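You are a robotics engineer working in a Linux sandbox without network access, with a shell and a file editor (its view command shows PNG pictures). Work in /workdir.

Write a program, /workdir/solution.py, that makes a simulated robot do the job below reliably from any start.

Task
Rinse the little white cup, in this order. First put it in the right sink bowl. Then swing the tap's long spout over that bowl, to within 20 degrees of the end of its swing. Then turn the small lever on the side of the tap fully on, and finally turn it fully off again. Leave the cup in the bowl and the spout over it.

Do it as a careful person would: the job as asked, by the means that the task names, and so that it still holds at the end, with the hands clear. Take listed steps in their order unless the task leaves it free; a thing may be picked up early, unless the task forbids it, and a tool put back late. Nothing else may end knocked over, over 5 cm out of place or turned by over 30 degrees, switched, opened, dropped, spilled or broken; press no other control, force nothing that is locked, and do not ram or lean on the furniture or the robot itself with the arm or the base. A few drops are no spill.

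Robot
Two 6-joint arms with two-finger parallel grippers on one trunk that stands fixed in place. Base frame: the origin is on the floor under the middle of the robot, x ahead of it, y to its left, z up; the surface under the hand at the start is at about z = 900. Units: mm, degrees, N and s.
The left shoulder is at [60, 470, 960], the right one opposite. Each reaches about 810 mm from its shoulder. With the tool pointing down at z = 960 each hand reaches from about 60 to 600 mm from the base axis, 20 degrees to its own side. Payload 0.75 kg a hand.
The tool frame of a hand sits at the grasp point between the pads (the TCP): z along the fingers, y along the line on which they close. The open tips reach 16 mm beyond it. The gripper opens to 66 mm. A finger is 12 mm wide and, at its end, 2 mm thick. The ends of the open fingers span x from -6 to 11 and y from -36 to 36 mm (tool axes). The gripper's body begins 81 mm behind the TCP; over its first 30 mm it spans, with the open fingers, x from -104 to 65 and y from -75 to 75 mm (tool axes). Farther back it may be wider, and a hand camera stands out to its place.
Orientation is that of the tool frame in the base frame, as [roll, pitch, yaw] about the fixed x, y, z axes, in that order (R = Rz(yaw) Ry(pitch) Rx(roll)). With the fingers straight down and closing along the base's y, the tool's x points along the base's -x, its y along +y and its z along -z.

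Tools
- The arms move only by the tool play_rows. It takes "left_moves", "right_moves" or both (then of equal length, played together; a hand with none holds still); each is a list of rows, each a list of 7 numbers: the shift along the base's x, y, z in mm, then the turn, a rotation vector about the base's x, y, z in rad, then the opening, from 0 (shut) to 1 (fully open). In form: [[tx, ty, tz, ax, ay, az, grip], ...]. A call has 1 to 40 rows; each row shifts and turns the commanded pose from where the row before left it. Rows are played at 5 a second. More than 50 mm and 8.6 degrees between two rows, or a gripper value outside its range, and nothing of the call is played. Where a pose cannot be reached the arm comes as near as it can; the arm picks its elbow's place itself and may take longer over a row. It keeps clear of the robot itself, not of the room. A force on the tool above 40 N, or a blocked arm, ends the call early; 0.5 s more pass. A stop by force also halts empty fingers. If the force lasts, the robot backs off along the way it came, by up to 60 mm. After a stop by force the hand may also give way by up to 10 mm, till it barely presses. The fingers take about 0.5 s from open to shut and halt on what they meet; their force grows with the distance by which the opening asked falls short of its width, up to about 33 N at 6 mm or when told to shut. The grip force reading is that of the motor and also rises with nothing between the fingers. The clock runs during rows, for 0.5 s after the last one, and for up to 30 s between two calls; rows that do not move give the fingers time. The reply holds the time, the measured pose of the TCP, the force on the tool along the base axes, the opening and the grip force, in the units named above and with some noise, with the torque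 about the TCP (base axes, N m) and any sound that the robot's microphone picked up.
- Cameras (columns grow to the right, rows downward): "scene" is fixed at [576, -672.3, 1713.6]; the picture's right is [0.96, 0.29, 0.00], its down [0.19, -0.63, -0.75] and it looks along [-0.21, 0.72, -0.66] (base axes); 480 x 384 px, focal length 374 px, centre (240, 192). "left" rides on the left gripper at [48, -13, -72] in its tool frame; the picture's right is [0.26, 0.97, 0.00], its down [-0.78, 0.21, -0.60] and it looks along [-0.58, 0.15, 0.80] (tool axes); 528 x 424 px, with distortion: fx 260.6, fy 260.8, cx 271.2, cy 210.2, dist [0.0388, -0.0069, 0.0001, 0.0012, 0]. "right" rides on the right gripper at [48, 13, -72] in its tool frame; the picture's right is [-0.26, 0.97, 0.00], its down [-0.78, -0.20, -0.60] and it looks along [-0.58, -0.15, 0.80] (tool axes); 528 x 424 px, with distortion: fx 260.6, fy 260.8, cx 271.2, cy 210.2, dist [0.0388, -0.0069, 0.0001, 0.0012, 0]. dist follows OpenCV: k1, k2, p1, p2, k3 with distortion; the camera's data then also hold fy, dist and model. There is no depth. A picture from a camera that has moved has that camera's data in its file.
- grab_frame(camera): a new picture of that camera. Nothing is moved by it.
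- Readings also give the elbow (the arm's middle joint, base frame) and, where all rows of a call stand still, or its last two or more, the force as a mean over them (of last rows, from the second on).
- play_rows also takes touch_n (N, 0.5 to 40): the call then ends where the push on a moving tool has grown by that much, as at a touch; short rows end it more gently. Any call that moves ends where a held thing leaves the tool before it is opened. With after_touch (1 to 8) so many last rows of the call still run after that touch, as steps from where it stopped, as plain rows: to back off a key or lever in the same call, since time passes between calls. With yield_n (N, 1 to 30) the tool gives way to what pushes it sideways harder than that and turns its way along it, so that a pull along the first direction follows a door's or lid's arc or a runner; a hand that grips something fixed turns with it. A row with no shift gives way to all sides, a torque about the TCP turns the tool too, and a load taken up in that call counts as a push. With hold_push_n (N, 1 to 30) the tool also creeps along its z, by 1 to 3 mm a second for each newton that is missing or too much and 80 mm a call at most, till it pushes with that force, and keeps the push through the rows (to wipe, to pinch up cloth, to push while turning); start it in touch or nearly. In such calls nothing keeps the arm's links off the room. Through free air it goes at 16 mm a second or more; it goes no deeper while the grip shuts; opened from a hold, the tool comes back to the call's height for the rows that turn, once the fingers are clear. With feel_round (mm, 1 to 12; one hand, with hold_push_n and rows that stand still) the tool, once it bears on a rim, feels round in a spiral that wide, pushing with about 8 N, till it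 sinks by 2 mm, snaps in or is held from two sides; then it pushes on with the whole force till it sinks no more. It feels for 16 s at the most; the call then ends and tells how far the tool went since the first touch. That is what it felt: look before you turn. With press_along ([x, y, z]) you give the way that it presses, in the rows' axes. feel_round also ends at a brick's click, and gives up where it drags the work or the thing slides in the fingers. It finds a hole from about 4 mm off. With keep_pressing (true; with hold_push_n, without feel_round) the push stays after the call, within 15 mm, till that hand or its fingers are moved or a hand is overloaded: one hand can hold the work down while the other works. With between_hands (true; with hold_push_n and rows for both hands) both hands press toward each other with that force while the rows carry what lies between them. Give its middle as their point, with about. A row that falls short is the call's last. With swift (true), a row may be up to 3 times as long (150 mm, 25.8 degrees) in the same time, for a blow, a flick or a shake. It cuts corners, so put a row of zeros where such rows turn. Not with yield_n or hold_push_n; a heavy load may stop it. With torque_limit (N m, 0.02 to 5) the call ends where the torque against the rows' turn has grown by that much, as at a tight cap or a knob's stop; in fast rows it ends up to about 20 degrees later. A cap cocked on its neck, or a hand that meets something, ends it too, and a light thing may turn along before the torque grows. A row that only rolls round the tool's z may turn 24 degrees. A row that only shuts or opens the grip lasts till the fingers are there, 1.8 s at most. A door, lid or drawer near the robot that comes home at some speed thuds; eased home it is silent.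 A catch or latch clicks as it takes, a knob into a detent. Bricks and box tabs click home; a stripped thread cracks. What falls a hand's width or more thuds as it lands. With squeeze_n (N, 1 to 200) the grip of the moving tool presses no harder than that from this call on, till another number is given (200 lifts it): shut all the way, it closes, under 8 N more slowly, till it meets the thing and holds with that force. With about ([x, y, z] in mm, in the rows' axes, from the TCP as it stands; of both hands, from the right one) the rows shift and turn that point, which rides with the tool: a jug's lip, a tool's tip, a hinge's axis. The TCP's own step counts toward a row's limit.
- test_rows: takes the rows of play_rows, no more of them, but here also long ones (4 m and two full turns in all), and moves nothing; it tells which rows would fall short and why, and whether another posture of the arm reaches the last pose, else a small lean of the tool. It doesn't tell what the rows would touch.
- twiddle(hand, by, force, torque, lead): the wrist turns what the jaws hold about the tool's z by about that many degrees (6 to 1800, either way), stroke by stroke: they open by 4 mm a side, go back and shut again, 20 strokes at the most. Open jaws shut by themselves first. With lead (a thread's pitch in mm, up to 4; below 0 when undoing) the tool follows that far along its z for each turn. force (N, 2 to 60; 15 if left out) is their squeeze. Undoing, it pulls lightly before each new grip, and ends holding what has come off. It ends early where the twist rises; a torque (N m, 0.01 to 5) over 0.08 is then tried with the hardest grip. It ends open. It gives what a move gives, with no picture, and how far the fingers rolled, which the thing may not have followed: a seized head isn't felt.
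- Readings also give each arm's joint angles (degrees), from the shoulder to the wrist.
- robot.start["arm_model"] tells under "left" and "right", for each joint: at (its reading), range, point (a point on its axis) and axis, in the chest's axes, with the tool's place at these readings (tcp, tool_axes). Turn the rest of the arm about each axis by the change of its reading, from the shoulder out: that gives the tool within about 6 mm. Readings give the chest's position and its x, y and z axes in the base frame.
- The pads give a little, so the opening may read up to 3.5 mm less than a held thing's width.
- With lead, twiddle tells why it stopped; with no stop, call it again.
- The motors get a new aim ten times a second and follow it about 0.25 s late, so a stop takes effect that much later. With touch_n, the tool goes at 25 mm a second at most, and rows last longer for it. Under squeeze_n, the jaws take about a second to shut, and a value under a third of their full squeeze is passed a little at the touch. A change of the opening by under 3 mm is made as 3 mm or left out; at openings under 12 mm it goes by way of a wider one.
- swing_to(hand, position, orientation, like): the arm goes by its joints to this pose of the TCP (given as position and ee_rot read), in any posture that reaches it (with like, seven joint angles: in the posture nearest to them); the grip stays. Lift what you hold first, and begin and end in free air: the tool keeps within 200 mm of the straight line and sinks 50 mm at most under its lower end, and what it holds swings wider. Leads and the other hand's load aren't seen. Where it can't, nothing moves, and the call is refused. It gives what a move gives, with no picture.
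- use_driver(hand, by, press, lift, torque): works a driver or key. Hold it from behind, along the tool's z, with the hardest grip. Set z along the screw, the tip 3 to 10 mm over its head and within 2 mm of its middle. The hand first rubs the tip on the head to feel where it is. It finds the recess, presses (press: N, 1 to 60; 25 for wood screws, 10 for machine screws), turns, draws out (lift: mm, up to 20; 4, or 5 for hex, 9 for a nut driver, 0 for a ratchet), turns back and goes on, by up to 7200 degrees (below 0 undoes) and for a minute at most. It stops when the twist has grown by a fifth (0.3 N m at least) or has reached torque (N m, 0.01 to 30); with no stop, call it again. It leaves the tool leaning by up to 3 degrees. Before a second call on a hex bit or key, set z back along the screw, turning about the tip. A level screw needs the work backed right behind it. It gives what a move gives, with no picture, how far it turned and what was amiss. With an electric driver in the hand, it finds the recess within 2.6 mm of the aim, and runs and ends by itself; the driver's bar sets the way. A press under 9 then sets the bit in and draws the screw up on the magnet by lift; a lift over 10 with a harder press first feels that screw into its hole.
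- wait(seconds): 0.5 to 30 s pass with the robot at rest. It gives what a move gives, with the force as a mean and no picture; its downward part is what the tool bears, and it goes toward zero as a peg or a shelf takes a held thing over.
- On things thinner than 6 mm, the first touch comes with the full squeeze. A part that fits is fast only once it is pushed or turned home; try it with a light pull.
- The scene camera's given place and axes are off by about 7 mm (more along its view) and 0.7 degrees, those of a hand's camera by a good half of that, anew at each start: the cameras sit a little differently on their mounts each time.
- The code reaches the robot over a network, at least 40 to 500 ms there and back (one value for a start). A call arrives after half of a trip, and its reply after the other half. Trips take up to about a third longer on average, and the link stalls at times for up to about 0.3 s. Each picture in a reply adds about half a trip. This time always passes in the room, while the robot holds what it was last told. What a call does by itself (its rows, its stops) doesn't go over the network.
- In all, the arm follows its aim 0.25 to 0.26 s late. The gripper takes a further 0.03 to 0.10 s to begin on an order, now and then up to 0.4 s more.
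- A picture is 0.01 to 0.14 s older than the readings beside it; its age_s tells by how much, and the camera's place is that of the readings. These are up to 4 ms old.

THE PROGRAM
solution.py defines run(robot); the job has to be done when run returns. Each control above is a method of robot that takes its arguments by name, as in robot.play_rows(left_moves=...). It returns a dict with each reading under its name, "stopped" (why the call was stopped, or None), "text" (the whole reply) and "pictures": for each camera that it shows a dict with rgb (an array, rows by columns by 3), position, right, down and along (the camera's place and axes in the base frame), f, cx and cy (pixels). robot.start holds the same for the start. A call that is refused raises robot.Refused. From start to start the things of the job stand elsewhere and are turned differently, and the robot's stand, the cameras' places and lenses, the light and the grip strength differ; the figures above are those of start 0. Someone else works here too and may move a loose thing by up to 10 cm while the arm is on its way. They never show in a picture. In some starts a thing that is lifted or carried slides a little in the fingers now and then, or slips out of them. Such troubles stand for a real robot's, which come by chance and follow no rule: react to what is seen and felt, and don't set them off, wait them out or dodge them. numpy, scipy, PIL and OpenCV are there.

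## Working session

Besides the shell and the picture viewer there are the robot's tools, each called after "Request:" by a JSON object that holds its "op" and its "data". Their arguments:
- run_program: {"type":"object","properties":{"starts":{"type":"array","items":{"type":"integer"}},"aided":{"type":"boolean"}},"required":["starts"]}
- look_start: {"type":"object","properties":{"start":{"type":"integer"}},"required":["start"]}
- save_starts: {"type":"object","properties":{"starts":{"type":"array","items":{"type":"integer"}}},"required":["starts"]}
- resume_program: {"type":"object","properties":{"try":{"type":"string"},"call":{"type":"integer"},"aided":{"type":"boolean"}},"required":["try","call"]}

Start 0 reads:
time: 0.0
left_position: [300.3, 469.9, 1158.3]
left_ee_rot: [179.9, -0.4, -179.9]
left_contact_force: [0.2, 0.6, 0.4]
left_wrist_torque: [-0.04, 0.03, -0.02]
left_gripper_width: 65.9
left_grip_force: 0.1
left_joint angles: [0.1, -19.3, 0.0, 90.8, -0.1, 108.9, 0.1]
left_elbow: [17.1, 469.9, 1262.8]
right_position: [300.6, -469.8, 1158.3]
right_ee_rot: [179.9, -0.3, 179.8]
right_contact_force: [-0.2, 0.3, 0.4]
right_wrist_torque: [0.01, -0.03, 0.02]
right_gripper_width: 65.9
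right_grip_force: 0.0
right_joint angles: [0.0, -19.3, 0.0, 90.8, 0.1, 108.9, 0.1]
right_elbow: [16.9, -470.0, 1262.9]
chest position: [-0.1, -0.1, 960.1]
chest axes: [[1.0, 0.0, 0.0], [0.0, 1.0, 0.0], [0.0, 0.0, 1.0]]
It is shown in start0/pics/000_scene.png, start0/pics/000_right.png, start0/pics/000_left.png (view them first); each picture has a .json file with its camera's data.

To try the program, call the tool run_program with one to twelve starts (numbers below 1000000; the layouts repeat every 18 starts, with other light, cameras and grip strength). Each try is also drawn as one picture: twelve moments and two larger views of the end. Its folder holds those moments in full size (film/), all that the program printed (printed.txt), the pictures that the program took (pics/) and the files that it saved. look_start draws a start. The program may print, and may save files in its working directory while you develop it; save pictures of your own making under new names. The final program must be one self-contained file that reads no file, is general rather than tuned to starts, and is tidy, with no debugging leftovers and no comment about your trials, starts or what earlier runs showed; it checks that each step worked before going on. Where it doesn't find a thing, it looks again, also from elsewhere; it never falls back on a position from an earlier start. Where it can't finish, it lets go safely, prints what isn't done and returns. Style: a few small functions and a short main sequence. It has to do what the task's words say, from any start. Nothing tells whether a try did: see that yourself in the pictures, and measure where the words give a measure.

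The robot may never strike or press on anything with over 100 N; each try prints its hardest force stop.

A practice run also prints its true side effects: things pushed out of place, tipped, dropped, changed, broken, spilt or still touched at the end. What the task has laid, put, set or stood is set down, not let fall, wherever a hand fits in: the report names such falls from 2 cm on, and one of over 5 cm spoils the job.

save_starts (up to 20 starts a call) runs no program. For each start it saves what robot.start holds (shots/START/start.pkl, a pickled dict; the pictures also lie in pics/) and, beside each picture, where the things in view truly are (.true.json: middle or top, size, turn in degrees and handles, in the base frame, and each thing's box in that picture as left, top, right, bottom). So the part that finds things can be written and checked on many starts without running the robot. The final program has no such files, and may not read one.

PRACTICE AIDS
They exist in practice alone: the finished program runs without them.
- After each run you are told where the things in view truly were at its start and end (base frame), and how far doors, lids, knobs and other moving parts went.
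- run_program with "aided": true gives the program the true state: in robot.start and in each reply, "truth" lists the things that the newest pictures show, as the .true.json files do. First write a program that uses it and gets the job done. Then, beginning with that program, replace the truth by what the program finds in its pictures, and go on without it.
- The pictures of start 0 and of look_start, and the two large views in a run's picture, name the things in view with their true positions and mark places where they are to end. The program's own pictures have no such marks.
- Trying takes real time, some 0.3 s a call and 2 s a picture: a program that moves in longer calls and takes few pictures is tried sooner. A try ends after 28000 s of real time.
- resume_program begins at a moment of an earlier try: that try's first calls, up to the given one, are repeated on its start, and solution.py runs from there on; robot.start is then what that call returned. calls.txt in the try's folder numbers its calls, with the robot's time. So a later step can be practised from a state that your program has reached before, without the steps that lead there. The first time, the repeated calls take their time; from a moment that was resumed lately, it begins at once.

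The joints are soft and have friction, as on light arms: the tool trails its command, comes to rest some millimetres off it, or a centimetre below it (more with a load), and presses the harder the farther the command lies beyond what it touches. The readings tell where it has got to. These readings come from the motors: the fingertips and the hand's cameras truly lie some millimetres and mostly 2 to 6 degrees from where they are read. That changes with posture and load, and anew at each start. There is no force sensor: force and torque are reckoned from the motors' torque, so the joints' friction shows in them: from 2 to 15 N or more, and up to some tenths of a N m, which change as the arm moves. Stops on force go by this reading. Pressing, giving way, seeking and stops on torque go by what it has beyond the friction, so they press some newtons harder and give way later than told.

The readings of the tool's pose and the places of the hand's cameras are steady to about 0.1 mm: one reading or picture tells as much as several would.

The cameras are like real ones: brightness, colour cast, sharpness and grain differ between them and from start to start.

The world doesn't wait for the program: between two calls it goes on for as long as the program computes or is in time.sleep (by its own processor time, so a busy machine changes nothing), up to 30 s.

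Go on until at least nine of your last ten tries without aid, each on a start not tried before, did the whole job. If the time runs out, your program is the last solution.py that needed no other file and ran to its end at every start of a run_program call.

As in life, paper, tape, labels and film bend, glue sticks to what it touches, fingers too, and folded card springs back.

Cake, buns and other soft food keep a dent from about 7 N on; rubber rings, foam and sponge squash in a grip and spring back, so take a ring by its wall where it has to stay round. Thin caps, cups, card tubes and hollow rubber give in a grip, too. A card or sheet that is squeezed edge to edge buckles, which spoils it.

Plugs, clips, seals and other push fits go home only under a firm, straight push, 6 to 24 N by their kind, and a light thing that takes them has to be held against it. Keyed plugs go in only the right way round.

```bash
cd /workdir; ls -laR . | head -50; cat start0/pics/*.json; nproc; free -g; python3 -c "import cv2, scipy, numpy; print(cv2.__version__, scipy.__version__, numpy.__version__)"
```

```text
.:
total 16
drwxr-xr-x  4 agent agent 4096 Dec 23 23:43 .
drwxr-xr-x 22 root  root  4096 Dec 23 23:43 ..
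drwxr-xr-x  2 agent agent 4096 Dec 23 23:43 pics
drwxr-xr-x  3 agent agent 4096 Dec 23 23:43 start0

./pics:
total 8
drwxr-xr-x 2 agent agent 4096 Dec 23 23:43 .
drwxr-xr-x 4 agent agent 4096 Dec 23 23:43 ..

./start0:
total 12
drwxr-xr-x 3 agent agent 4096 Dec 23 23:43 .
drwxr-xr-x 4 agent agent 4096 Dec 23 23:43 ..
drwxr-xr-x 2 agent agent 4096 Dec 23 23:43 pics

./start0/pics:
total 856
drwxr-xr-x 2 agent agent   4096 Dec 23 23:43 .
drwxr-xr-x 3 agent agent   4096 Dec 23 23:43 ..
-rw-r--r-- 1 agent agent    274 Jan  1  1970 000_left.json
-rw-r--r-- 1 agent agent 263445 Jan  1  1970 000_left.png
-rw-r--r-- 1 agent agent    275 Jan  1  1970 000_right.json
-rw-r--r-- 1 agent agent 263661 Jan  1  1970 000_right.png
-rw-r--r-- 1 agent agent    196 Jan  1  1970 000_scene.json
-rw-r--r-- 1 agent agent 322640 Jan  1  1970 000_scene.png
{"position": [252.2, 457.3, 1231.1], "right": [-0.2568, 0.9665, 0.0038], "down": [0.7791, 0.2047, 0.5925], "along": [0.5718, 0.1551, -0.8056], "f": 260.6, "cx": 271.2, "cy": 210.2, "fy": 260.8, "dist": [0.0388, -0.0069, 0.0001, 0.0012, 0], "model": "radial", "age_s": 0.038}{"position": [252.3, -456.7, 1232.0], "right": [0.2594, 0.9657, 0.0001], "down": [0.7783, -0.2091, 0.592], "along": [0.5718, -0.1534, -0.8059], "f": 260.6, "cx": 271.2, "cy": 210.2, "fy": 260.8, "dist": [0.0388, -0.0069, 0.0001, 0.0012, 0], "model": "radial", "age_s": 0.036}{"position": [576.0, -672.3, 1713.6], "right": [0.9581, 0.2865, 0.0], "down": [0.1895, -0.6336, -0.7501], "along": [-0.2149, 0.7186, -0.6613], "f": 374.3, "cx": 240.0, "cy": 192.0, "age_s": 0.128}2
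               total        used        free      shared  buff/cache   available
Mem:               3           0           3           0           0           3
Swap:              0           0           0
4.12.0 1.16.1 2.3.5
```

View /workdir/start0/pics/000_scene.png

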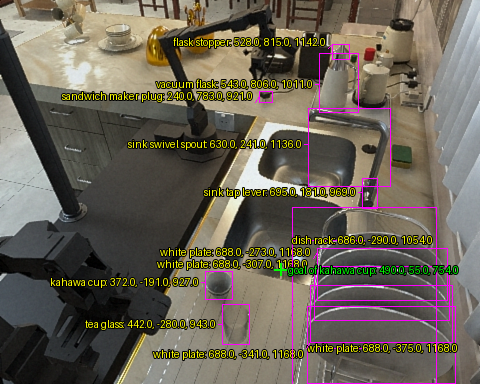

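View /workdir/start0/pics/000_right.png

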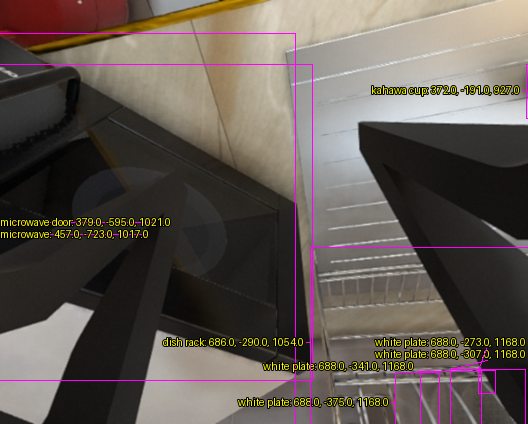

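View /workdir/start0/pics/000_left.png

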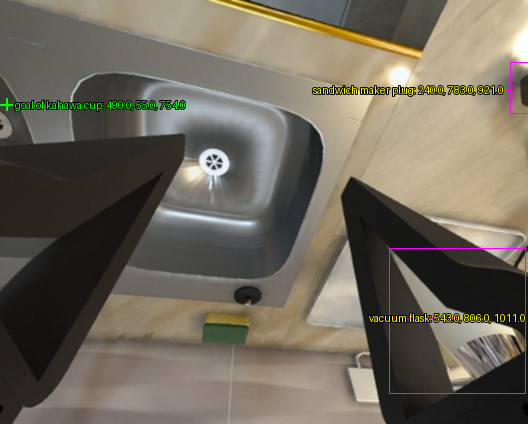

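Request:
{"op": "save_starts", "data": {"starts": [0,1,2,3,4,5,6,7,8,9,10,11,12,13,14,15,16,17,18,19]}}

```text
shots/0: start.pkl, pics/000_scene.true.json, pics/000_right.true.json, pics/000_left.true.json
shots/1: start.pkl, pics/000_scene.true.json, pics/000_right.true.json, pics/000_left.true.json
shots/2: start.pkl, pics/000_scene.true.json, pics/000_right.true.json, pics/000_left.true.json
shots/3: start.pkl, pics/000_scene.true.json, pics/000_right.true.json, pics/000_left.true.json
shots/4: start.pkl, pics/000_scene.true.json, pics/000_right.true.json, pics/000_left.true.json
shots/5: start.pkl, pics/000_scene.true.json, pics/000_right.true.json, pics/000_left.true.json
shots/6: start.pkl, pics/000_scene.true.json, pics/000_right.true.json, pics/000_left.true.json
shots/7: start.pkl, pics/000_scene.true.json, pics/000_right.true.json, pics/000_left.true.json
shots/8: start.pkl, pics/000_scene.true.json, pics/000_right.true.json, pics/000_left.true.json
shots/9: start.pkl, pics/000_scene.true.json, pics/000_right.true.json, pics/000_left.true.json
shots/10: start.pkl, pics/000_scene.true.json, pics/000_right.true.json, pics/000_left.true.json
shots/11: start.pkl, pics/000_scene.true.json, pics/000_right.true.json, pics/000_left.true.json
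shots/12: start.pkl, pics/000_scene.true.json, pics/000_right.true.json, pics/000_left.true.json
shots/13: start.pkl, pics/000_scene.true.json, pics/000_right.true.json, pics/000_left.true.json
shots/14: start.pkl, pics/000_scene.true.json, pics/000_right.true.json, pics/000_left.true.json
shots/15: start.pkl, pics/000_scene.true.json, pics/000_right.true.json, pics/000_left.true.json
shots/16: start.pkl, pics/000_scene.true.json, pics/000_right.true.json, pics/000_left.true.json
shots/17: start.pkl, pics/000_scene.true.json, pics/000_right.true.json, pics/000_left.true.json
shots/18: start.pkl, pics/000_scene.true.json, pics/000_right.true.json, pics/000_left.true.json
shots/19: start.pkl, pics/000_scene.true.json, pics/000_right.true.json, pics/000_left.true.json
```

```bash
cd /workdir; ls shots/0 shots/0/pics; cat shots/0/pics/000_scene.true.json; echo; python3 -c "
import pickle
d=pickle.load(open('shots/0/start.pkl','rb'))
for k,v in d.items():
    if k!='pictures': print(k,v)
for k,v in d['pictures'].items(): print(k,{a:(b if a!='rgb' else b.shape) for a,b in v.items()})
"
```

```text
shots/0:
pics
start.pkl

shots/0/pics:
000_left.json
000_left.png
000_left.true.json
000_right.json
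000_right.png
000_right.true.json
000_scene.json
000_scene.png
000_scene.true.json
{"time_s": 0.0, "things": [{"name": "kahawa cup", "centre": [372.0, -191.0, 927.0], "size": [64.0, 64.0, 49.0], "yaw": -90.0, "tilt": 0, "foot_top_z": [903.0, 952.0], "box": [205, 271, 232, 299]}, {"name": "sink right", "top": [490.0, 55.0, 754.0], "size": [199.0, 199.0], "yaw": -90.0}, {"name": "sink swivel spout", "centre": [630.0, 241.0, 1136.0], "handles": [[577.0, 251.0, 1179.0]], "moves": "turns", "axis": [0.0, 0.0, 1.0], "pivot": [695.0, 230.0, 993.0], "now": -10.0, "shut_open": [-50.0, 50.0], "box": [308, 108, 390, 186]}, {"name": "sink tap lever", "centre": [695.0, 181.0, 969.0], "handles": [[695.0, 180.0, 1028.0]], "moves": "turns", "axis": [0.0, -1.0, 0.0], "pivot": [695.0, 180.0, 958.0], "now": 0.0, "shut_open": [0.0, 50.0], "box": [362, 178, 377, 208]}, {"name": "microwave door", "centre": [379.0, -595.0, 1021.0], "handles": [[264.0, -658.0, 1020.0]], "moves": "turns", "axis": [0.0, 0.0, -1.0], "pivot": [485.0, -476.0, 900.0], "now": 0.0, "shut_open": [0.0, 100.0]}, {"name": "tea glass", "centre": [442.0, -280.0, 943.0], "size": [58.0, 55.0, 80.0], "yaw": -90.0, "tilt": 0, "foot_top_z": [903.0, 983.0], "box": [222, 304, 249, 344]}, {"name": "microwave", "centre": [457.0, -723.0, 1017.0], "size": [400.0, 307.0, 235.0], "yaw": -134.0, "tilt": 0, "foot_top_z": [900.0, 1135.0]}, {"name": "sandwich maker plug", "centre": [240.0, 783.0, 921.0], "size": [36.0, 40.0, 43.0], "yaw": 142.0, "tilt": 8, "foot_top_z": [897.0, 945.0], "box": [259, 91, 272, 102]}, {"name": "white plate", "centre": [688.0, -375.0, 1168.0], "size": [200.0, 200.0, 12.0], "yaw": 0.0, "tilt": 90, "foot_top_z": [1066.0, 1269.0], "box": [307, 306, 455, 383]}, {"name": "white plate", "centre": [688.0, -341.0, 1168.0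], "size": [200.0, 200.0, 12.0], "yaw": 0.0, "tilt": 90, "foot_top_z": [1066.0, 1269.0], "box": [310, 285, 452, 342]}, {"name": "flask stopper", "centre": [528.0, 815.0, 1142.0], "size": [62.0, 62.0, 45.0], "yaw": -30.0, "tilt": 0, "foot_top_z": [1119.0, 1164.0], "box": [332, 44, 349, 59]}, {"name": "white plate", "centre": [688.0, -307.0, 1168.0], "size": [200.0, 200.0, 12.0], "yaw": 0.0, "tilt": 90, "foot_top_z": [1066.0, 1269.0], "box": [314, 266, 449, 320]}, {"name": "white plate", "centre": [688.0, -273.0, 1168.0], "size": [200.0, 200.0, 12.0], "yaw": 0.0, "tilt": 90, "foot_top_z": [1066.0, 1269.0], "box": [317, 248, 447, 300]}, {"name": "dish rack", "centre": [686.0, -290.0, 1054.0], "size": [348.0, 209.0, 304.0], "yaw": -90.0, "tilt": 1, "foot_top_z": [900.0, 1207.0], "box": [292, 207, 436, 384]}, {"name": "vacuum flask", "centre": [543.0, 806.0, 1011.0], "size": [149.0, 111.0, 215.0], "yaw": -30.0, "tilt": 0, "foot_top_z": [904.0, 1119.0], "box": [319, 53, 358, 112]}]}
stopped None
text time: 0.0
left_position: [300.3, 469.9, 1158.3]
left_ee_rot: [179.9, -0.4, -179.9]
left_contact_force: [0.2, 0.6, 0.4]
left_wrist_torque: [-0.04, 0.03, -0.02]
left_gripper_width: 65.9
left_grip_force: 0.1
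left_joint angles: [0.1, -19.3, 0.0, 90.8, -0.1, 108.9, 0.1]
left_elbow: [17.1, 469.9, 1262.8]
right_position: [300.6, -469.8, 1158.3]
right_ee_rot: [179.9, -0.3, 179.8]
right_contact_force: [-0.2, 0.3, 0.4]
right_wrist_torque: [0.01, -0.03, 0.02]
right_gripper_width: 65.9
right_grip_force: 0.0
right_joint angles: [0.0, -19.3, 0.0, 90.8, 0.1, 108.9, 0.1]
right_elbow: [16.9, -470.0, 1262.9]
chest position: [-0.1, -0.1, 960.1]
chest axes: [[1.0, 0.0, 0.0], [0.0, 1.0, 0.0], [0.0, 0.0, 1.0]]
time 0.0
left_position [300.3, 469.9, 1158.3]
left_ee_rot [179.9, -0.4, -179.9]
left_contact_force [0.2, 0.6, 0.4]
left_wrist_torque [-0.04, 0.03, -0.02]
left_gripper_width 65.9
left_grip_force 0.1
left_joint angles [0.1, -19.3, 0.0, 90.8, -0.1, 108.9, 0.1]
left_elbow [17.1, 469.9, 1262.8]
right_position [300.6, -469.8, 1158.3]
right_ee_rot [179.9, -0.3, 179.8]
right_contact_force [-0.2, 0.3, 0.4]
right_wrist_torque [0.01, -0.03, 0.02]
right_gripper_width 65.9
right_grip_force 0.0
right_joint angles [0.0, -19.3, 0.0, 90.8, 0.1, 108.9, 0.1]
right_elbow [16.9, -470.0, 1262.9]
chest position [-0.1, -0.1, 960.1]
chest axes [[1.0, 0.0, 0.0], [0.0, 1.0, 0.0], [0.0, 0.0, 1.0]]
arm_model {'left': {'at': [0.12, -19.3, 0.0, 90.84, -0.09, 108.86, 0.14], 'range': [[-175.0, 175.0], [-104.0, 70.0], [0.0, 0.0], [2.0, 178.0], [-175.0, 175.0], [-105.0, 126.0], [-175.0, 175.0]], 'point': [[60.0, 470.0, -48.1], [60.0, 470.0, 0.0], [60.0, 470.0, 0.0], [17.0, 470.1, 302.8], [206.7, 469.7, 366.2], [301.6, 469.5, 397.8], [300.9, 469.6, 293.1]], 'axis': [[0.0, 0.0, -1.0], [0.0021, 1.0, 0.0], [0.0, 0.0, 0.0], [0.0021, 1.0, 0.0], [-0.9485, 0.002, -0.3167], [0.0016, 1.0, 0.0016], [0.007, -0.0016, 1.0]], 'slides': [False, False, False, False, False, False, False], 'tcp': [300.3, 469.8, 198.1], 'tool_axes': [[-1.0,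 -0.0016, 0.0062], [-0.0016, 1.0, 0.0016], [-0.0062, 0.0016, -1.0]]}, 'right': {'at': [0.0, -19.29, 0.0, 90.75, 0.08, 108.89, 0.14], 'range': [[-175.0, 175.0], [-104.0, 70.0], [0.0, 0.0], [2.0, 178.0], [-175.0, 175.0], [-105.0, 126.0], [-175.0, 175.0]], 'point': [[60.0, -470.0, -48.0], [60.0, -470.0, 0.0], [60.0, -470.0, 0.0], [17.1, -470.0, 302.8], [206.7, -470.0, 366.4], [301.5, -470.0, 398.2], [300.9, -469.9, 293.5]], 'axis': [[0.0, 0.0, 1.0], [0.0, 1.0, 0.0], [0.0, 0.0, 0.0], [0.0, 1.0, 0.0], [0.9481, 0.0, 0.3179], [-0.0004, 1.0, 0.0013], [-0.0061, 0.0012, -1.0]], 'slides': [False, False, False, False, False, False, False], 'tcp': [300.4, -469.8, 198.5], 'tool_axes': [[-1.0, 0.0029, 0.0053], [0.0029, 1.0, 0.0012], [-0.0053, 0.0012, -1.0]]}}
scene {'position': array([ 576. , -672.3, 1713.6]), 'right': array([0.9581, 0.2865, 0.    ]), 'down': array([ 0.1895, -0.6336, -0.7501]), 'along': array([-0.2149,  0.7186, -0.6613]), 'f': 374.3, 'cx': 240.0, 'cy': 192.0, 'age_s': 0.128, 'rgb': (384, 480, 3)}
right {'position': array([ 252.3, -456.7, 1232. ]), 'right': array([2.594e-01, 9.657e-01, 1.000e-04]), 'down': array([ 0.7783, -0.2091,  0.592 ]), 'along': array([ 0.5718, -0.1534, -0.8059]), 'f': 260.6, 'cx': 271.2, 'cy': 210.2, 'fy': 260.8, 'dist': array([ 0.0388, -0.0069,  0.0001,  0.0012,  0.    ]), 'model': 'radial', 'age_s': 0.036, 'rgb': (424, 528, 3)}
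left {'position': array([ 252.2,  457.3, 1231.1]), 'right': array([-0.2568,  0.9665,  0.0038]), 'down': array([0.7791, 0.2047, 0.5925]), 'along': array([ 0.5718,  0.1551, -0.8056]), 'f': 260.6, 'cx': 271.2, 'cy': 210.2, 'fy': 260.8, 'dist': array([ 0.0388, -0.0069,  0.0001,  0.0012,  0.    ]), 'model': 'radial', 'age_s': 0.038, 'rgb': (424, 528, 3)}
```

```bash
cd /workdir; mkdir -p dev; cat > dev/tab.py <<'E'
import json,pickle,sys,glob
for s in range(20):
    T={}
    for c in ['scene','left','right']:
        for t in json.load(open(f'shots/{s}/pics/000_{c}.true.json'))['things']:
            T.setdefault(t['name'],t)
    d=pickle.load(open(f'shots/{s}/start.pkl','rb'))
    sc=d['pictures']['scene']
    print(s,'cam',sc['position'],sc['along'],sc['f'],'L',d['left_position'],'R',d['right_position'],d['chest position'])
    for n,t in T.items():
        if n in('kahawa cup','tea glass','dish rack'): print('    ',n,t['centre'],t['size'],t['yaw'],t['tilt'],t['foot_top_z'])
        elif n=='sink right': print('    ',n,t)
        elif n.startswith('sink'): print('    ',n,t['centre'],t['handles'],t['pivot'],t['axis'],t['now'],t['shut_open'])
    print('    ',[n for n in T])
E
python3 dev/tab.py
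python3 -c "
from PIL import Image
import pickle
for k in range(3):
    im=Image.new('RGB',(1440,768))
    for i in range(6):
        d=pickle.load(open(f'shots/{k*6+i}/start.pkl','rb'))
        im.paste(Image.fromarray(d['pictures']['scene']['rgb']),((i%3)*480,(i//3)*384))
    im.save(f'dev/m{k}.png')
"
```

```text
0 cam [ 576.  -672.3 1713.6] [-0.2149  0.7186 -0.6613] 374.3 L [300.3, 469.9, 1158.3] R [300.6, -469.8, 1158.3] [-0.1, -0.1, 960.1]
     kahawa cup [372.0, -191.0, 927.0] [64.0, 64.0, 49.0] -90.0 0 [903.0, 952.0]
     sink right {'name': 'sink right', 'top': [490.0, 55.0, 754.0], 'size': [199.0, 199.0], 'yaw': -90.0}
     sink swivel spout [630.0, 241.0, 1136.0] [[577.0, 251.0, 1179.0]] [695.0, 230.0, 993.0] [0.0, 0.0, 1.0] -10.0 [-50.0, 50.0]
     sink tap lever [695.0, 181.0, 969.0] [[695.0, 180.0, 1028.0]] [695.0, 180.0, 958.0] [0.0, -1.0, 0.0] 0.0 [0.0, 50.0]
     tea glass [442.0, -280.0, 943.0] [58.0, 55.0, 80.0] -90.0 0 [903.0, 983.0]
     dish rack [686.0, -290.0, 1054.0] [348.0, 209.0, 304.0] -90.0 1 [900.0, 1207.0]
     ['kahawa cup', 'sink right', 'sink swivel spout', 'sink tap lever', 'microwave door', 'tea glass', 'microwave', 'sandwich maker plug', 'white plate', 'flask stopper', 'dish rack', 'vacuum flask']
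1 cam [ 470.3  796.3 1575.7] [ 0.0313 -0.859  -0.511 ] 507.1 L [300.2, 470.3, 1157.4] R [300.3, -469.7, 1158.5] [0.1, 0.1, 960.0]
     kahawa cup [372.0, -159.0, 927.0] [64.0, 64.0, 49.0] -75.0 0 [903.0, 952.0]
     sink right {'name': 'sink right', 'top': [540.0, 55.0, 754.0], 'size': [199.0, 199.0], 'yaw': -90.0}
     sink swivel spout [680.0, 241.0, 1136.0] [[627.0, 251.0, 1179.0]] [745.0, 230.0, 993.0] [0.0, 0.0, 1.0] -10.0 [-50.0, 50.0]
     sink tap lever [745.0, 181.0, 969.0] [[745.0, 180.0, 1028.0]] [745.0, 180.0, 958.0] [0.0, -1.0, 0.0] 0.0 [0.0, 50.0]
     tea glass [390.0, -312.0, 943.0] [58.0, 55.0, 80.0] -90.0 0 [903.0, 983.0]
     ['kahawa cup', 'sink right', 'sink swivel spout', 'sink tap lever', 'microwave door', 'microwave power', 'tea glass', 'microwave timer', 'microwave', 'sandwich maker plug', 'white plate']
2 cam [ 378.5  651.1 1757.2] [ 0.1114 -0.7148 -0.6904] 527.5 L [300.1, 470.3, 1157.7] R [300.4, -470.2, 1158.6] [0.2, -0.0, 959.9]
     kahawa cup [419.0, -175.0, 927.0] [64.0, 64.0, 49.0] 7.0 0 [903.0, 952.0]
     sink right {'name': 'sink right', 'top': [490.0, 55.0, 754.0], 'size': [199.0, 199.0], 'yaw': -90.0}
     sink swivel spout [630.0, 241.0, 1136.0] [[577.0, 251.0, 1179.0]] [695.0, 230.0, 993.0] [0.0, 0.0, 1.0] -10.0 [-50.0, 50.0]
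     sink tap lever [695.0, 181.0, 969.0] [[695.0, 180.0, 1028.0]] [695.0, 180.0, 958.0] [0.0, -1.0, 0.0] 0.0 [0.0, 50.0]
     tea glass [516.0, -280.0, 943.0] [58.0, 55.0, 80.0] -90.0 0 [903.0, 983.0]
     dish rack [686.0, -290.0, 1054.0] [348.0, 209.0, 304.0] -90.0 1 [900.0, 1207.0]
     ['kahawa cup', 'sink right', 'sink swivel spout', 'sink tap lever', 'microwave door', 'microwave power', 'microwave timer', 'microwave', 'tea glass', 'white plate', 'dish rack', 'vacuum flask']
3 cam [ 224.3  776.3 2089.6] [ 0.1786 -0.6325 -0.7537] 527.5 L [300.1, 470.3, 1158.0] R [300.1, -470.7, 1158.4] [0.0, 0.0, 960.0]
     kahawa cup [388.0, -167.0, 927.0] [64.0, 64.0, 49.0] 102.0 0 [903.0, 952.0]
     sink right {'name': 'sink right', 'top': [490.0, 55.0, 754.0], 'size': [199.0, 199.0], 'yaw': -90.0}
     sink swivel spout [630.0, 241.0, 1136.0] [[577.0, 251.0, 1179.0]] [695.0, 230.0, 993.0] [0.0, 0.0, 1.0] -10.0 [-50.0, 50.0]
     sink tap lever [695.0, 181.0, 969.0] [[695.0, 180.0, 1028.0]] [695.0, 180.0, 958.0] [0.0, -1.0, 0.0] 0.0 [0.0, 50.0]
     tea glass [340.0, -335.0, 943.0] [58.0, 55.0, 80.0] -90.0 0 [903.0, 983.0]
     dish rack [686.0, -290.0, 1054.0] [348.0, 209.0, 304.0] -90.0 1 [900.0, 1207.0]
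     ['kahawa cup', 'sink right', 'sink swivel spout', 'sink tap lever', 'microwave door', 'tea glass', 'microwave power', 'microwave timer', 'microwave', 'white plate', 'dish rack', 'vacuum flask']
4 cam [ 422.9 -634.  1782.9] [-0.0119  0.7322 -0.681 ] 430.8 L [300.3, 470.4, 1158.1] R [300.5, -470.6, 1158.6] [-0.1, 0.0, 960.0]
     kahawa cup [443.0, -159.0, 927.0] [64.0, 64.0, 49.0] -43.0 0 [903.0, 952.0]
     sink right {'name': 'sink right', 'top': [490.0, 55.0, 754.0], 'size': [199.0, 199.0], 'yaw': -90.0}
     sink swivel spout [630.0, 241.0, 1136.0] [[577.0, 251.0, 1179.0]] [695.0, 230.0, 993.0] [0.0, 0.0, 1.0] -10.0 [-50.0, 50.0]
     sink tap lever [695.0, 181.0, 969.0] [[695.0, 180.0, 1028.0]] [695.0, 180.0, 958.0] [0.0, -1.0, 0.0] 0.0 [0.0, 50.0]
     tea glass [517.0, -280.0, 943.0] [58.0, 55.0, 80.0] -90.0 0 [903.0, 983.0]
     dish rack [686.0, -290.0, 1054.0] [348.0, 209.0, 304.0] -90.0 1 [900.0, 1207.0]
     ['kahawa cup', 'sink right', 'sink swivel spout', 'sink tap lever', 'microwave door', 'microwave', 'tea glass', 'sandwich maker plug', 'white plate', 'flask stopper', 'dish rack', 'vacuum flask']
5 cam [ 134.3 -564.8 1771.2] [ 0.3115  0.6824 -0.6613] 411.0 L [300.3, 470.5, 1157.9] R [300.5, -470.1, 1158.5] [-0.0, 0.1, 960.0]
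     kahawa cup [451.0, -182.0, 927.0] [64.0, 64.0, 49.0] -49.0 0 [903.0, 952.0]
     sink right {'name': 'sink right', 'top': [540.0, 55.0, 754.0], 'size': [199.0, 199.0], 'yaw': -90.0}
     sink swivel spout [680.0, 241.0, 1136.0] [[627.0, 251.0, 1179.0]] [745.0, 230.0, 993.0] [0.0, 0.0, 1.0] -10.0 [-50.0, 50.0]
     sink tap lever [745.0, 181.0, 969.0] [[745.0, 180.0, 1028.0]] [745.0, 180.0, 958.0] [0.0, -1.0, 0.0] 0.0 [0.0, 50.0]
     tea glass [390.0, -407.0, 943.0] [58.0, 55.0, 80.0] -90.0 0 [903.0, 983.0]
     ['kahawa cup', 'sink right', 'sink swivel spout', 'sink tap lever', 'microwave door', 'tea glass', 'microwave timer', 'microwave', 'sandwich maker plug', 'flask stopper', 'white plate']
6 cam [ 196.9  669.9 1697.1] [ 0.2846 -0.7112 -0.6428] 524.0 L [300.8, 470.1, 1158.2] R [300.4, -470.3, 1158.0] [0.0, -0.0, 960.1]
     kahawa cup [421.0, -171.0, 927.0] [64.0, 64.0, 49.0] -13.0 0 [903.0, 952.0]
     sink right {'name': 'sink right', 'top': [490.0, 55.0, 754.0], 'size': [199.0, 199.0], 'yaw': -90.0}
     sink swivel spout [630.0, 241.0, 1136.0] [[577.0, 251.0, 1179.0]] [695.0, 230.0, 993.0] [0.0, 0.0, 1.0] -10.0 [-50.0, 50.0]
     sink tap lever [695.0, 181.0, 969.0] [[695.0, 180.0, 1028.0]] [695.0, 180.0, 958.0] [0.0, -1.0, 0.0] 0.0 [0.0, 50.0]
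     tea glass [535.0, -280.0, 943.0] [58.0, 55.0, 80.0] -90.0 0 [903.0, 983.0]
     dish rack [686.0, -290.0, 1054.0] [348.0, 209.0, 304.0] -90.0 1 [900.0, 1207.0]
     ['kahawa cup', 'sink right', 'sink swivel spout', 'sink tap lever', 'microwave door', 'microwave power', 'microwave timer', 'microwave', 'tea glass', 'white plate', 'dish rack', 'vacuum flask']
7 cam [ 229.6  669.4 1709. ] [ 0.2406 -0.7131 -0.6585] 506.0 L [300.2, 470.2, 1157.6] R [300.1, -470.0, 1158.5] [0.2, 0.0, 960.1]
     kahawa cup [392.0, -186.0, 927.0] [64.0, 64.0, 49.0] 42.0 0 [903.0, 952.0]
     sink right {'name': 'sink right', 'top': [490.0, 55.0, 754.0], 'size': [199.0, 199.0], 'yaw': -90.0}
     sink swivel spout [630.0, 241.0, 1136.0] [[577.0, 251.0, 1179.0]] [695.0, 230.0, 993.0] [0.0, 0.0, 1.0] -10.0 [-50.0, 50.0]
     sink tap lever [695.0, 181.0, 969.0] [[695.0, 180.0, 1028.0]] [695.0, 180.0, 958.0] [0.0, -1.0, 0.0] 0.0 [0.0, 50.0]
     tea glass [445.0, -280.0, 943.0] [58.0, 55.0, 80.0] -90.0 0 [903.0, 983.0]
     dish rack [686.0, -290.0, 1054.0] [348.0, 209.0, 304.0] -90.0 1 [900.0, 1207.0]
     ['kahawa cup', 'sink right', 'sink swivel spout', 'sink tap lever', 'microwave door', 'microwave power', 'tea glass', 'microwave timer', 'microwave', 'sandwich maker plug', 'white plate', 'dish rack', 'vacuum flask']
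8 cam [ 449.9  780.9 1603.6] [ 0.0452 -0.838  -0.5438] 527.5 L [300.1, 470.1, 1157.5] R [300.2, -469.9, 1158.5] [-0.0, 0.1, 960.1]
     kahawa cup [410.0, -275.0, 927.0] [64.0, 64.0, 49.0] -38.0 0 [903.0, 952.0]
     sink right {'name': 'sink right', 'top': [490.0, 55.0, 754.0], 'size': [199.0, 199.0], 'yaw': -90.0}
     sink swivel spout [630.0, 241.0, 1136.0] [[577.0, 251.0, 1179.0]] [695.0, 230.0, 993.0] [0.0, 0.0, 1.0] -10.0 [-50.0, 50.0]
     sink tap lever [695.0, 181.0, 969.0] [[695.0, 180.0, 1028.0]] [695.0, 180.0, 958.0] [0.0, -1.0, 0.0] 0.0 [0.0, 50.0]
     tea glass [340.0, -386.0, 943.0] [58.0, 55.0, 80.0] -90.0 0 [903.0, 983.0]
     dish rack [686.0, -290.0, 1054.0] [348.0, 209.0, 304.0] -90.0 1 [900.0, 1207.0]
     ['kahawa cup', 'sink right', 'sink swivel spout', 'sink tap lever', 'microwave door', 'tea glass', 'microwave power', 'microwave timer', 'microwave', 'sandwich maker plug', 'white plate', 'flask stopper', 'dish rack']
9 cam [ 122.4  650.4 1684.1] [ 0.3516 -0.6358 -0.6872] 389.9 L [300.6, 469.6, 1158.2] R [300.4, -470.2, 1158.1] [-0.0, 0.1, 960.0]
     kahawa cup [445.0, -220.0, 927.0] [64.0, 64.0, 49.0] 171.0 0 [903.0, 952.0]
     sink right {'name': 'sink right', 'top': [540.0, 55.0, 754.0], 'size': [199.0, 199.0], 'yaw': -90.0}
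     sink swivel spout [680.0, 241.0, 1136.0] [[627.0, 251.0, 1179.0]] [745.0, 230.0, 993.0] [0.0, 0.0, 1.0] -10.0 [-50.0, 50.0]
     sink tap lever [745.0, 181.0, 969.0] [[745.0, 180.0, 1028.0]] [745.0, 180.0, 958.0] [0.0, -1.0, 0.0] 0.0 [0.0, 50.0]
     tea glass [533.0, -280.0, 943.0] [58.0, 55.0, 80.0] -90.0 0 [903.0, 983.0]
     ['kahawa cup', 'sink right', 'sink swivel spout', 'sink tap lever', 'microwave door', 'microwave power', 'microwave timer', 'tea glass', 'microwave', 'sandwich maker plug', 'white plate']
10 cam [ 208.7  649.6 1725.4] [ 0.2734 -0.6867 -0.6736] 526.5 L [300.2, 470.4, 1157.8] R [300.6, -469.6, 1158.1] [-0.0, 0.1, 959.9]
     kahawa cup [431.0, -211.0, 927.0] [64.0, 64.0, 49.0] -75.0 0 [903.0, 952.0]
     sink right {'name': 'sink right', 'top': [490.0, 55.0, 754.0], 'size': [199.0, 199.0], 'yaw': -90.0}
     sink swivel spout [630.0, 241.0, 1136.0] [[577.0, 251.0, 1179.0]] [695.0, 230.0, 993.0] [0.0, 0.0, 1.0] -10.0 [-50.0, 50.0]
     sink tap lever [695.0, 181.0, 969.0] [[695.0, 180.0, 1028.0]] [695.0, 180.0, 958.0] [0.0, -1.0, 0.0] 0.0 [0.0, 50.0]
     tea glass [340.0, -351.0, 943.0] [58.0, 55.0, 80.0] -90.0 0 [903.0, 983.0]
     dish rack [686.0, -290.0, 1054.0] [348.0, 209.0, 304.0] -90.0 1 [900.0, 1207.0]
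     ['kahawa cup', 'sink right', 'sink swivel spout', 'sink tap lever', 'microwave door', 'tea glass', 'microwave power', 'microwave timer', 'microwave', 'white plate', 'dish rack', 'vacuum flask']
11 cam [ 379.7  776.  1590.6] [ 0.082  -0.8435 -0.5309] 515.4 L [300.2, 470.1, 1158.4] R [300.2, -470.3, 1158.5] [0.0, 0.0, 959.9]
     kahawa cup [342.0, -172.0, 927.0] [64.0, 64.0, 49.0] -44.0 0 [903.0, 952.0]
     sink right {'name': 'sink right', 'top': [490.0, 55.0, 754.0], 'size': [199.0, 199.0], 'yaw': -90.0}
     sink swivel spout [630.0, 241.0, 1136.0] [[577.0, 251.0, 1179.0]] [695.0, 230.0, 993.0] [0.0, 0.0, 1.0] -10.0 [-50.0, 50.0]
     sink tap lever [695.0, 181.0, 969.0] [[695.0, 180.0, 1028.0]] [695.0, 180.0, 958.0] [0.0, -1.0, 0.0] 0.0 [0.0, 50.0]
     tea glass [340.0, -376.0, 943.0] [58.0, 55.0, 80.0] -90.0 0 [903.0, 983.0]
     dish rack [686.0, -290.0, 1054.0] [348.0, 209.0, 304.0] -90.0 1 [900.0, 1207.0]
     ['kahawa cup', 'sink right', 'sink swivel spout', 'sink tap lever', 'microwave door', 'tea glass', 'microwave power', 'microwave timer', 'microwave', 'sandwich maker plug', 'white plate', 'dish rack', 'vacuum flask']
12 cam [ 473.7 1101.1 1742.3] [-0.0066 -0.8554 -0.518 ] 527.5 L [300.1, 470.3, 1158.3] R [300.3, -470.3, 1158.4] [-0.0, -0.0, 960.0]
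     kahawa cup [394.0, -178.0, 927.0] [64.0, 64.0, 49.0] 5.0 0 [903.0, 952.0]
     sink right {'name': 'sink right', 'top': [490.0, 55.0, 754.0], 'size': [199.0, 199.0], 'yaw': -90.0}
     sink swivel spout [630.0, 241.0, 1136.0] [[577.0, 251.0, 1179.0]] [695.0, 230.0, 993.0] [0.0, 0.0, 1.0] -10.0 [-50.0, 50.0]
     sink tap lever [695.0, 181.0, 969.0] [[695.0, 180.0, 1028.0]] [695.0, 180.0, 958.0] [0.0, -1.0, 0.0] 0.0 [0.0, 50.0]
     tea glass [434.0, -280.0, 943.0] [58.0, 55.0, 80.0] -90.0 0 [903.0, 983.0]
     dish rack [686.0, -290.0, 1054.0] [348.0, 209.0, 304.0] -90.0 1 [900.0, 1207.0]
     ['kahawa cup', 'sink right', 'sink swivel spout', 'sink tap lever', 'microwave door', 'microwave power', 'tea glass', 'microwave timer', 'microwave', 'sandwich maker plug', 'white plate', 'dish rack', 'vacuum flask']
13 cam [ 481.9 1126.  1751.4] [ 0.0415 -0.8462 -0.5313] 527.5 L [300.5, 470.1, 1158.1] R [300.6, -470.4, 1158.6] [0.2, 0.1, 959.9]
     kahawa cup [488.0, -137.0, 927.0] [64.0, 64.0, 49.0] -125.0 0 [903.0, 952.0]
     sink right {'name': 'sink right', 'top': [540.0, 105.0, 754.0], 'size': [199.0, 199.0], 'yaw': -90.0}
     sink swivel spout [680.0, 291.0, 1136.0] [[627.0, 301.0, 1179.0]] [745.0, 280.0, 993.0] [0.0, 0.0, 1.0] -10.0 [-50.0, 50.0]
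     sink tap lever [745.0, 231.0, 969.0] [[745.0, 230.0, 1028.0]] [745.0, 230.0, 958.0] [0.0, -1.0, 0.0] 0.0 [0.0, 50.0]
     tea glass [577.0, -230.0, 943.0] [58.0, 55.0, 80.0] -90.0 0 [903.0, 983.0]
     ['kahawa cup', 'sink right', 'sink swivel spout', 'sink tap lever', 'microwave door', 'microwave power', 'microwave timer', 'microwave', 'tea glass', 'sandwich maker plug']
14 cam [ 444.2 -733.4 2131.2] [-0.0732  0.5951 -0.8003] 527.5 L [300.4, 469.6, 1158.2] R [300.4, -470.3, 1158.0] [0.0, 0.0, 960.0]
     kahawa cup [322.0, -242.0, 927.0] [64.0, 64.0, 49.0] -173.0 0 [903.0, 952.0]
     sink right {'name': 'sink right', 'top': [490.0, 55.0, 754.0], 'size': [199.0, 199.0], 'yaw': -90.0}
     sink swivel spout [630.0, 241.0, 1136.0] [[577.0, 251.0, 1179.0]] [695.0, 230.0, 993.0] [0.0, 0.0, 1.0] -10.0 [-50.0, 50.0]
     sink tap lever [695.0, 181.0, 969.0] [[695.0, 180.0, 1028.0]] [695.0, 180.0, 958.0] [0.0, -1.0, 0.0] 0.0 [0.0, 50.0]
     tea glass [405.0, -280.0, 943.0] [58.0, 55.0, 80.0] -90.0 0 [903.0, 983.0]
     dish rack [686.0, -290.0, 1054.0] [348.0, 209.0, 304.0] -90.0 1 [900.0, 1207.0]
     ['kahawa cup', 'sink right', 'sink swivel spout', 'sink tap lever', 'microwave door', 'tea glass', 'microwave', 'sandwich maker plug', 'white plate', 'flask stopper', 'dish rack', 'vacuum flask']
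15 cam [ 369.3 -593.7 1836. ] [ 0.1279  0.658  -0.7421] 389.3 L [300.3, 469.8, 1158.2] R [300.3, -469.8, 1158.1] [-0.1, 0.0, 960.1]
     kahawa cup [521.0, -256.0, 927.0] [64.0, 64.0, 49.0] -71.0 0 [903.0, 952.0]
     sink right {'name': 'sink right', 'top': [540.0, 55.0, 754.0], 'size': [199.0, 199.0], 'yaw': -90.0}
     sink swivel spout [680.0, 241.0, 1136.0] [[627.0, 251.0, 1179.0]] [745.0, 230.0, 993.0] [0.0, 0.0, 1.0] -10.0 [-50.0, 50.0]
     sink tap lever [745.0, 181.0, 969.0] [[745.0, 180.0, 1028.0]] [745.0, 180.0, 958.0] [0.0, -1.0, 0.0] 0.0 [0.0, 50.0]
     tea glass [390.0, -344.0, 943.0] [58.0, 55.0, 80.0] -90.0 0 [903.0, 983.0]
     ['kahawa cup', 'sink right', 'sink swivel spout', 'sink tap lever', 'microwave door', 'tea glass', 'microwave timer', 'microwave', 'sandwich maker plug', 'flask stopper', 'white plate']
16 cam [ 559.1  687.4 1714. ] [-0.1403 -0.6951 -0.7051] 433.7 L [300.3, 470.4, 1158.3] R [300.1, -470.3, 1158.4] [0.0, -0.0, 960.1]
     kahawa cup [423.0, -296.0, 927.0] [64.0, 64.0, 49.0] 123.0 0 [903.0, 952.0]
     sink right {'name': 'sink right', 'top': [490.0, 55.0, 754.0], 'size': [199.0, 199.0], 'yaw': -90.0}
     sink swivel spout [630.0, 241.0, 1136.0] [[577.0, 251.0, 1179.0]] [695.0, 230.0, 993.0] [0.0, 0.0, 1.0] -10.0 [-50.0, 50.0]
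     sink tap lever [695.0, 181.0, 969.0] [[695.0, 180.0, 1028.0]] [695.0, 180.0, 958.0] [0.0, -1.0, 0.0] 0.0 [0.0, 50.0]
     tea glass [340.0, -401.0, 943.0] [58.0, 55.0, 80.0] -90.0 0 [903.0, 983.0]
     dish rack [686.0, -290.0, 1054.0] [348.0, 209.0, 304.0] -90.0 1 [900.0, 1207.0]
     ['kahawa cup', 'sink right', 'sink swivel spout', 'sink tap lever', 'microwave door', 'tea glass', 'microwave timer', 'microwave', 'sandwich maker plug', 'white plate', 'dish rack', 'vacuum flask']
17 cam [ 344.4 -623.2 1781.2] [ 0.0573  0.7235 -0.6879] 411.9 L [300.5, 470.5, 1157.9] R [300.3, -470.5, 1157.9] [-0.0, -0.1, 960.0]
     kahawa cup [416.0, -187.0, 927.0] [64.0, 64.0, 49.0] 160.0 0 [903.0, 952.0]
     sink right {'name': 'sink right', 'top': [490.0, 55.0, 754.0], 'size': [199.0, 199.0], 'yaw': -90.0}
     sink swivel spout [630.0, 241.0, 1136.0] [[577.0, 251.0, 1179.0]] [695.0, 230.0, 993.0] [0.0, 0.0, 1.0] -10.0 [-50.0, 50.0]
     sink tap lever [695.0, 181.0, 969.0] [[695.0, 180.0, 1028.0]] [695.0, 180.0, 958.0] [0.0, -1.0, 0.0] 0.0 [0.0, 50.0]
     tea glass [373.0, -280.0, 943.0] [58.0, 55.0, 80.0] -90.0 0 [903.0, 983.0]
     dish rack [686.0, -290.0, 1054.0] [348.0, 209.0, 304.0] -90.0 1 [900.0, 1207.0]
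     ['kahawa cup', 'sink right', 'sink swivel spout', 'sink tap lever', 'microwave door', 'tea glass', 'microwave', 'sandwich maker plug', 'white plate', 'flask stopper', 'dish rack', 'vacuum flask']
18 cam [ 524.1  714.  1679.5] [-0.0798 -0.7138 -0.6958] 453.2 L [300.2, 469.9, 1158.1] R [300.5, -469.6, 1158.4] [0.1, 0.1, 959.9]
     kahawa cup [372.0, -191.0, 927.0] [64.0, 64.0, 49.0] -90.0 0 [903.0, 952.0]
     sink right {'name': 'sink right', 'top': [490.0, 55.0, 754.0], 'size': [199.0, 199.0], 'yaw': -90.0}
     sink swivel spout [630.0, 241.0, 1136.0] [[577.0, 251.0, 1179.0]] [695.0, 230.0, 993.0] [0.0, 0.0, 1.0] -10.0 [-50.0, 50.0]
     sink tap lever [695.0, 181.0, 969.0] [[695.0, 180.0, 1028.0]] [695.0, 180.0, 958.0] [0.0, -1.0, 0.0] 0.0 [0.0, 50.0]
     tea glass [442.0, -280.0, 943.0] [58.0, 55.0, 80.0] -90.0 0 [903.0, 983.0]
     dish rack [686.0, -290.0, 1054.0] [348.0, 209.0, 304.0] -90.0 1 [900.0, 1207.0]
     ['kahawa cup', 'sink right', 'sink swivel spout', 'sink tap lever', 'microwave door', 'microwave timer', 'tea glass', 'microwave', 'sandwich maker plug', 'white plate', 'dish rack', 'vacuum flask']
19 cam [ 399.6 1107.8 1739. ] [ 0.0612 -0.8581 -0.5099] 527.5 L [300.5, 470.3, 1157.7] R [300.4, -469.7, 1158.9] [0.1, -0.1, 960.0]
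     kahawa cup [372.0, -159.0, 927.0] [64.0, 64.0, 49.0] -75.0 0 [903.0, 952.0]
     sink right {'name': 'sink right', 'top': [540.0, 55.0, 754.0], 'size': [199.0, 199.0], 'yaw': -90.0}
     sink swivel spout [680.0, 241.0, 1136.0] [[627.0, 251.0, 1179.0]] [745.0, 230.0, 993.0] [0.0, 0.0, 1.0] -10.0 [-50.0, 50.0]
     sink tap lever [745.0, 181.0, 969.0] [[745.0, 180.0, 1028.0]] [745.0, 180.0, 958.0] [0.0, -1.0, 0.0] 0.0 [0.0, 50.0]
     tea glass [390.0, -312.0, 943.0] [58.0, 55.0, 80.0] -90.0 0 [903.0, 983.0]
     ['kahawa cup', 'sink right', 'sink swivel spout', 'sink tap lever', 'microwave door', 'tea glass', 'microwave timer', 'microwave', 'sandwich maker plug', 'white plate']
```

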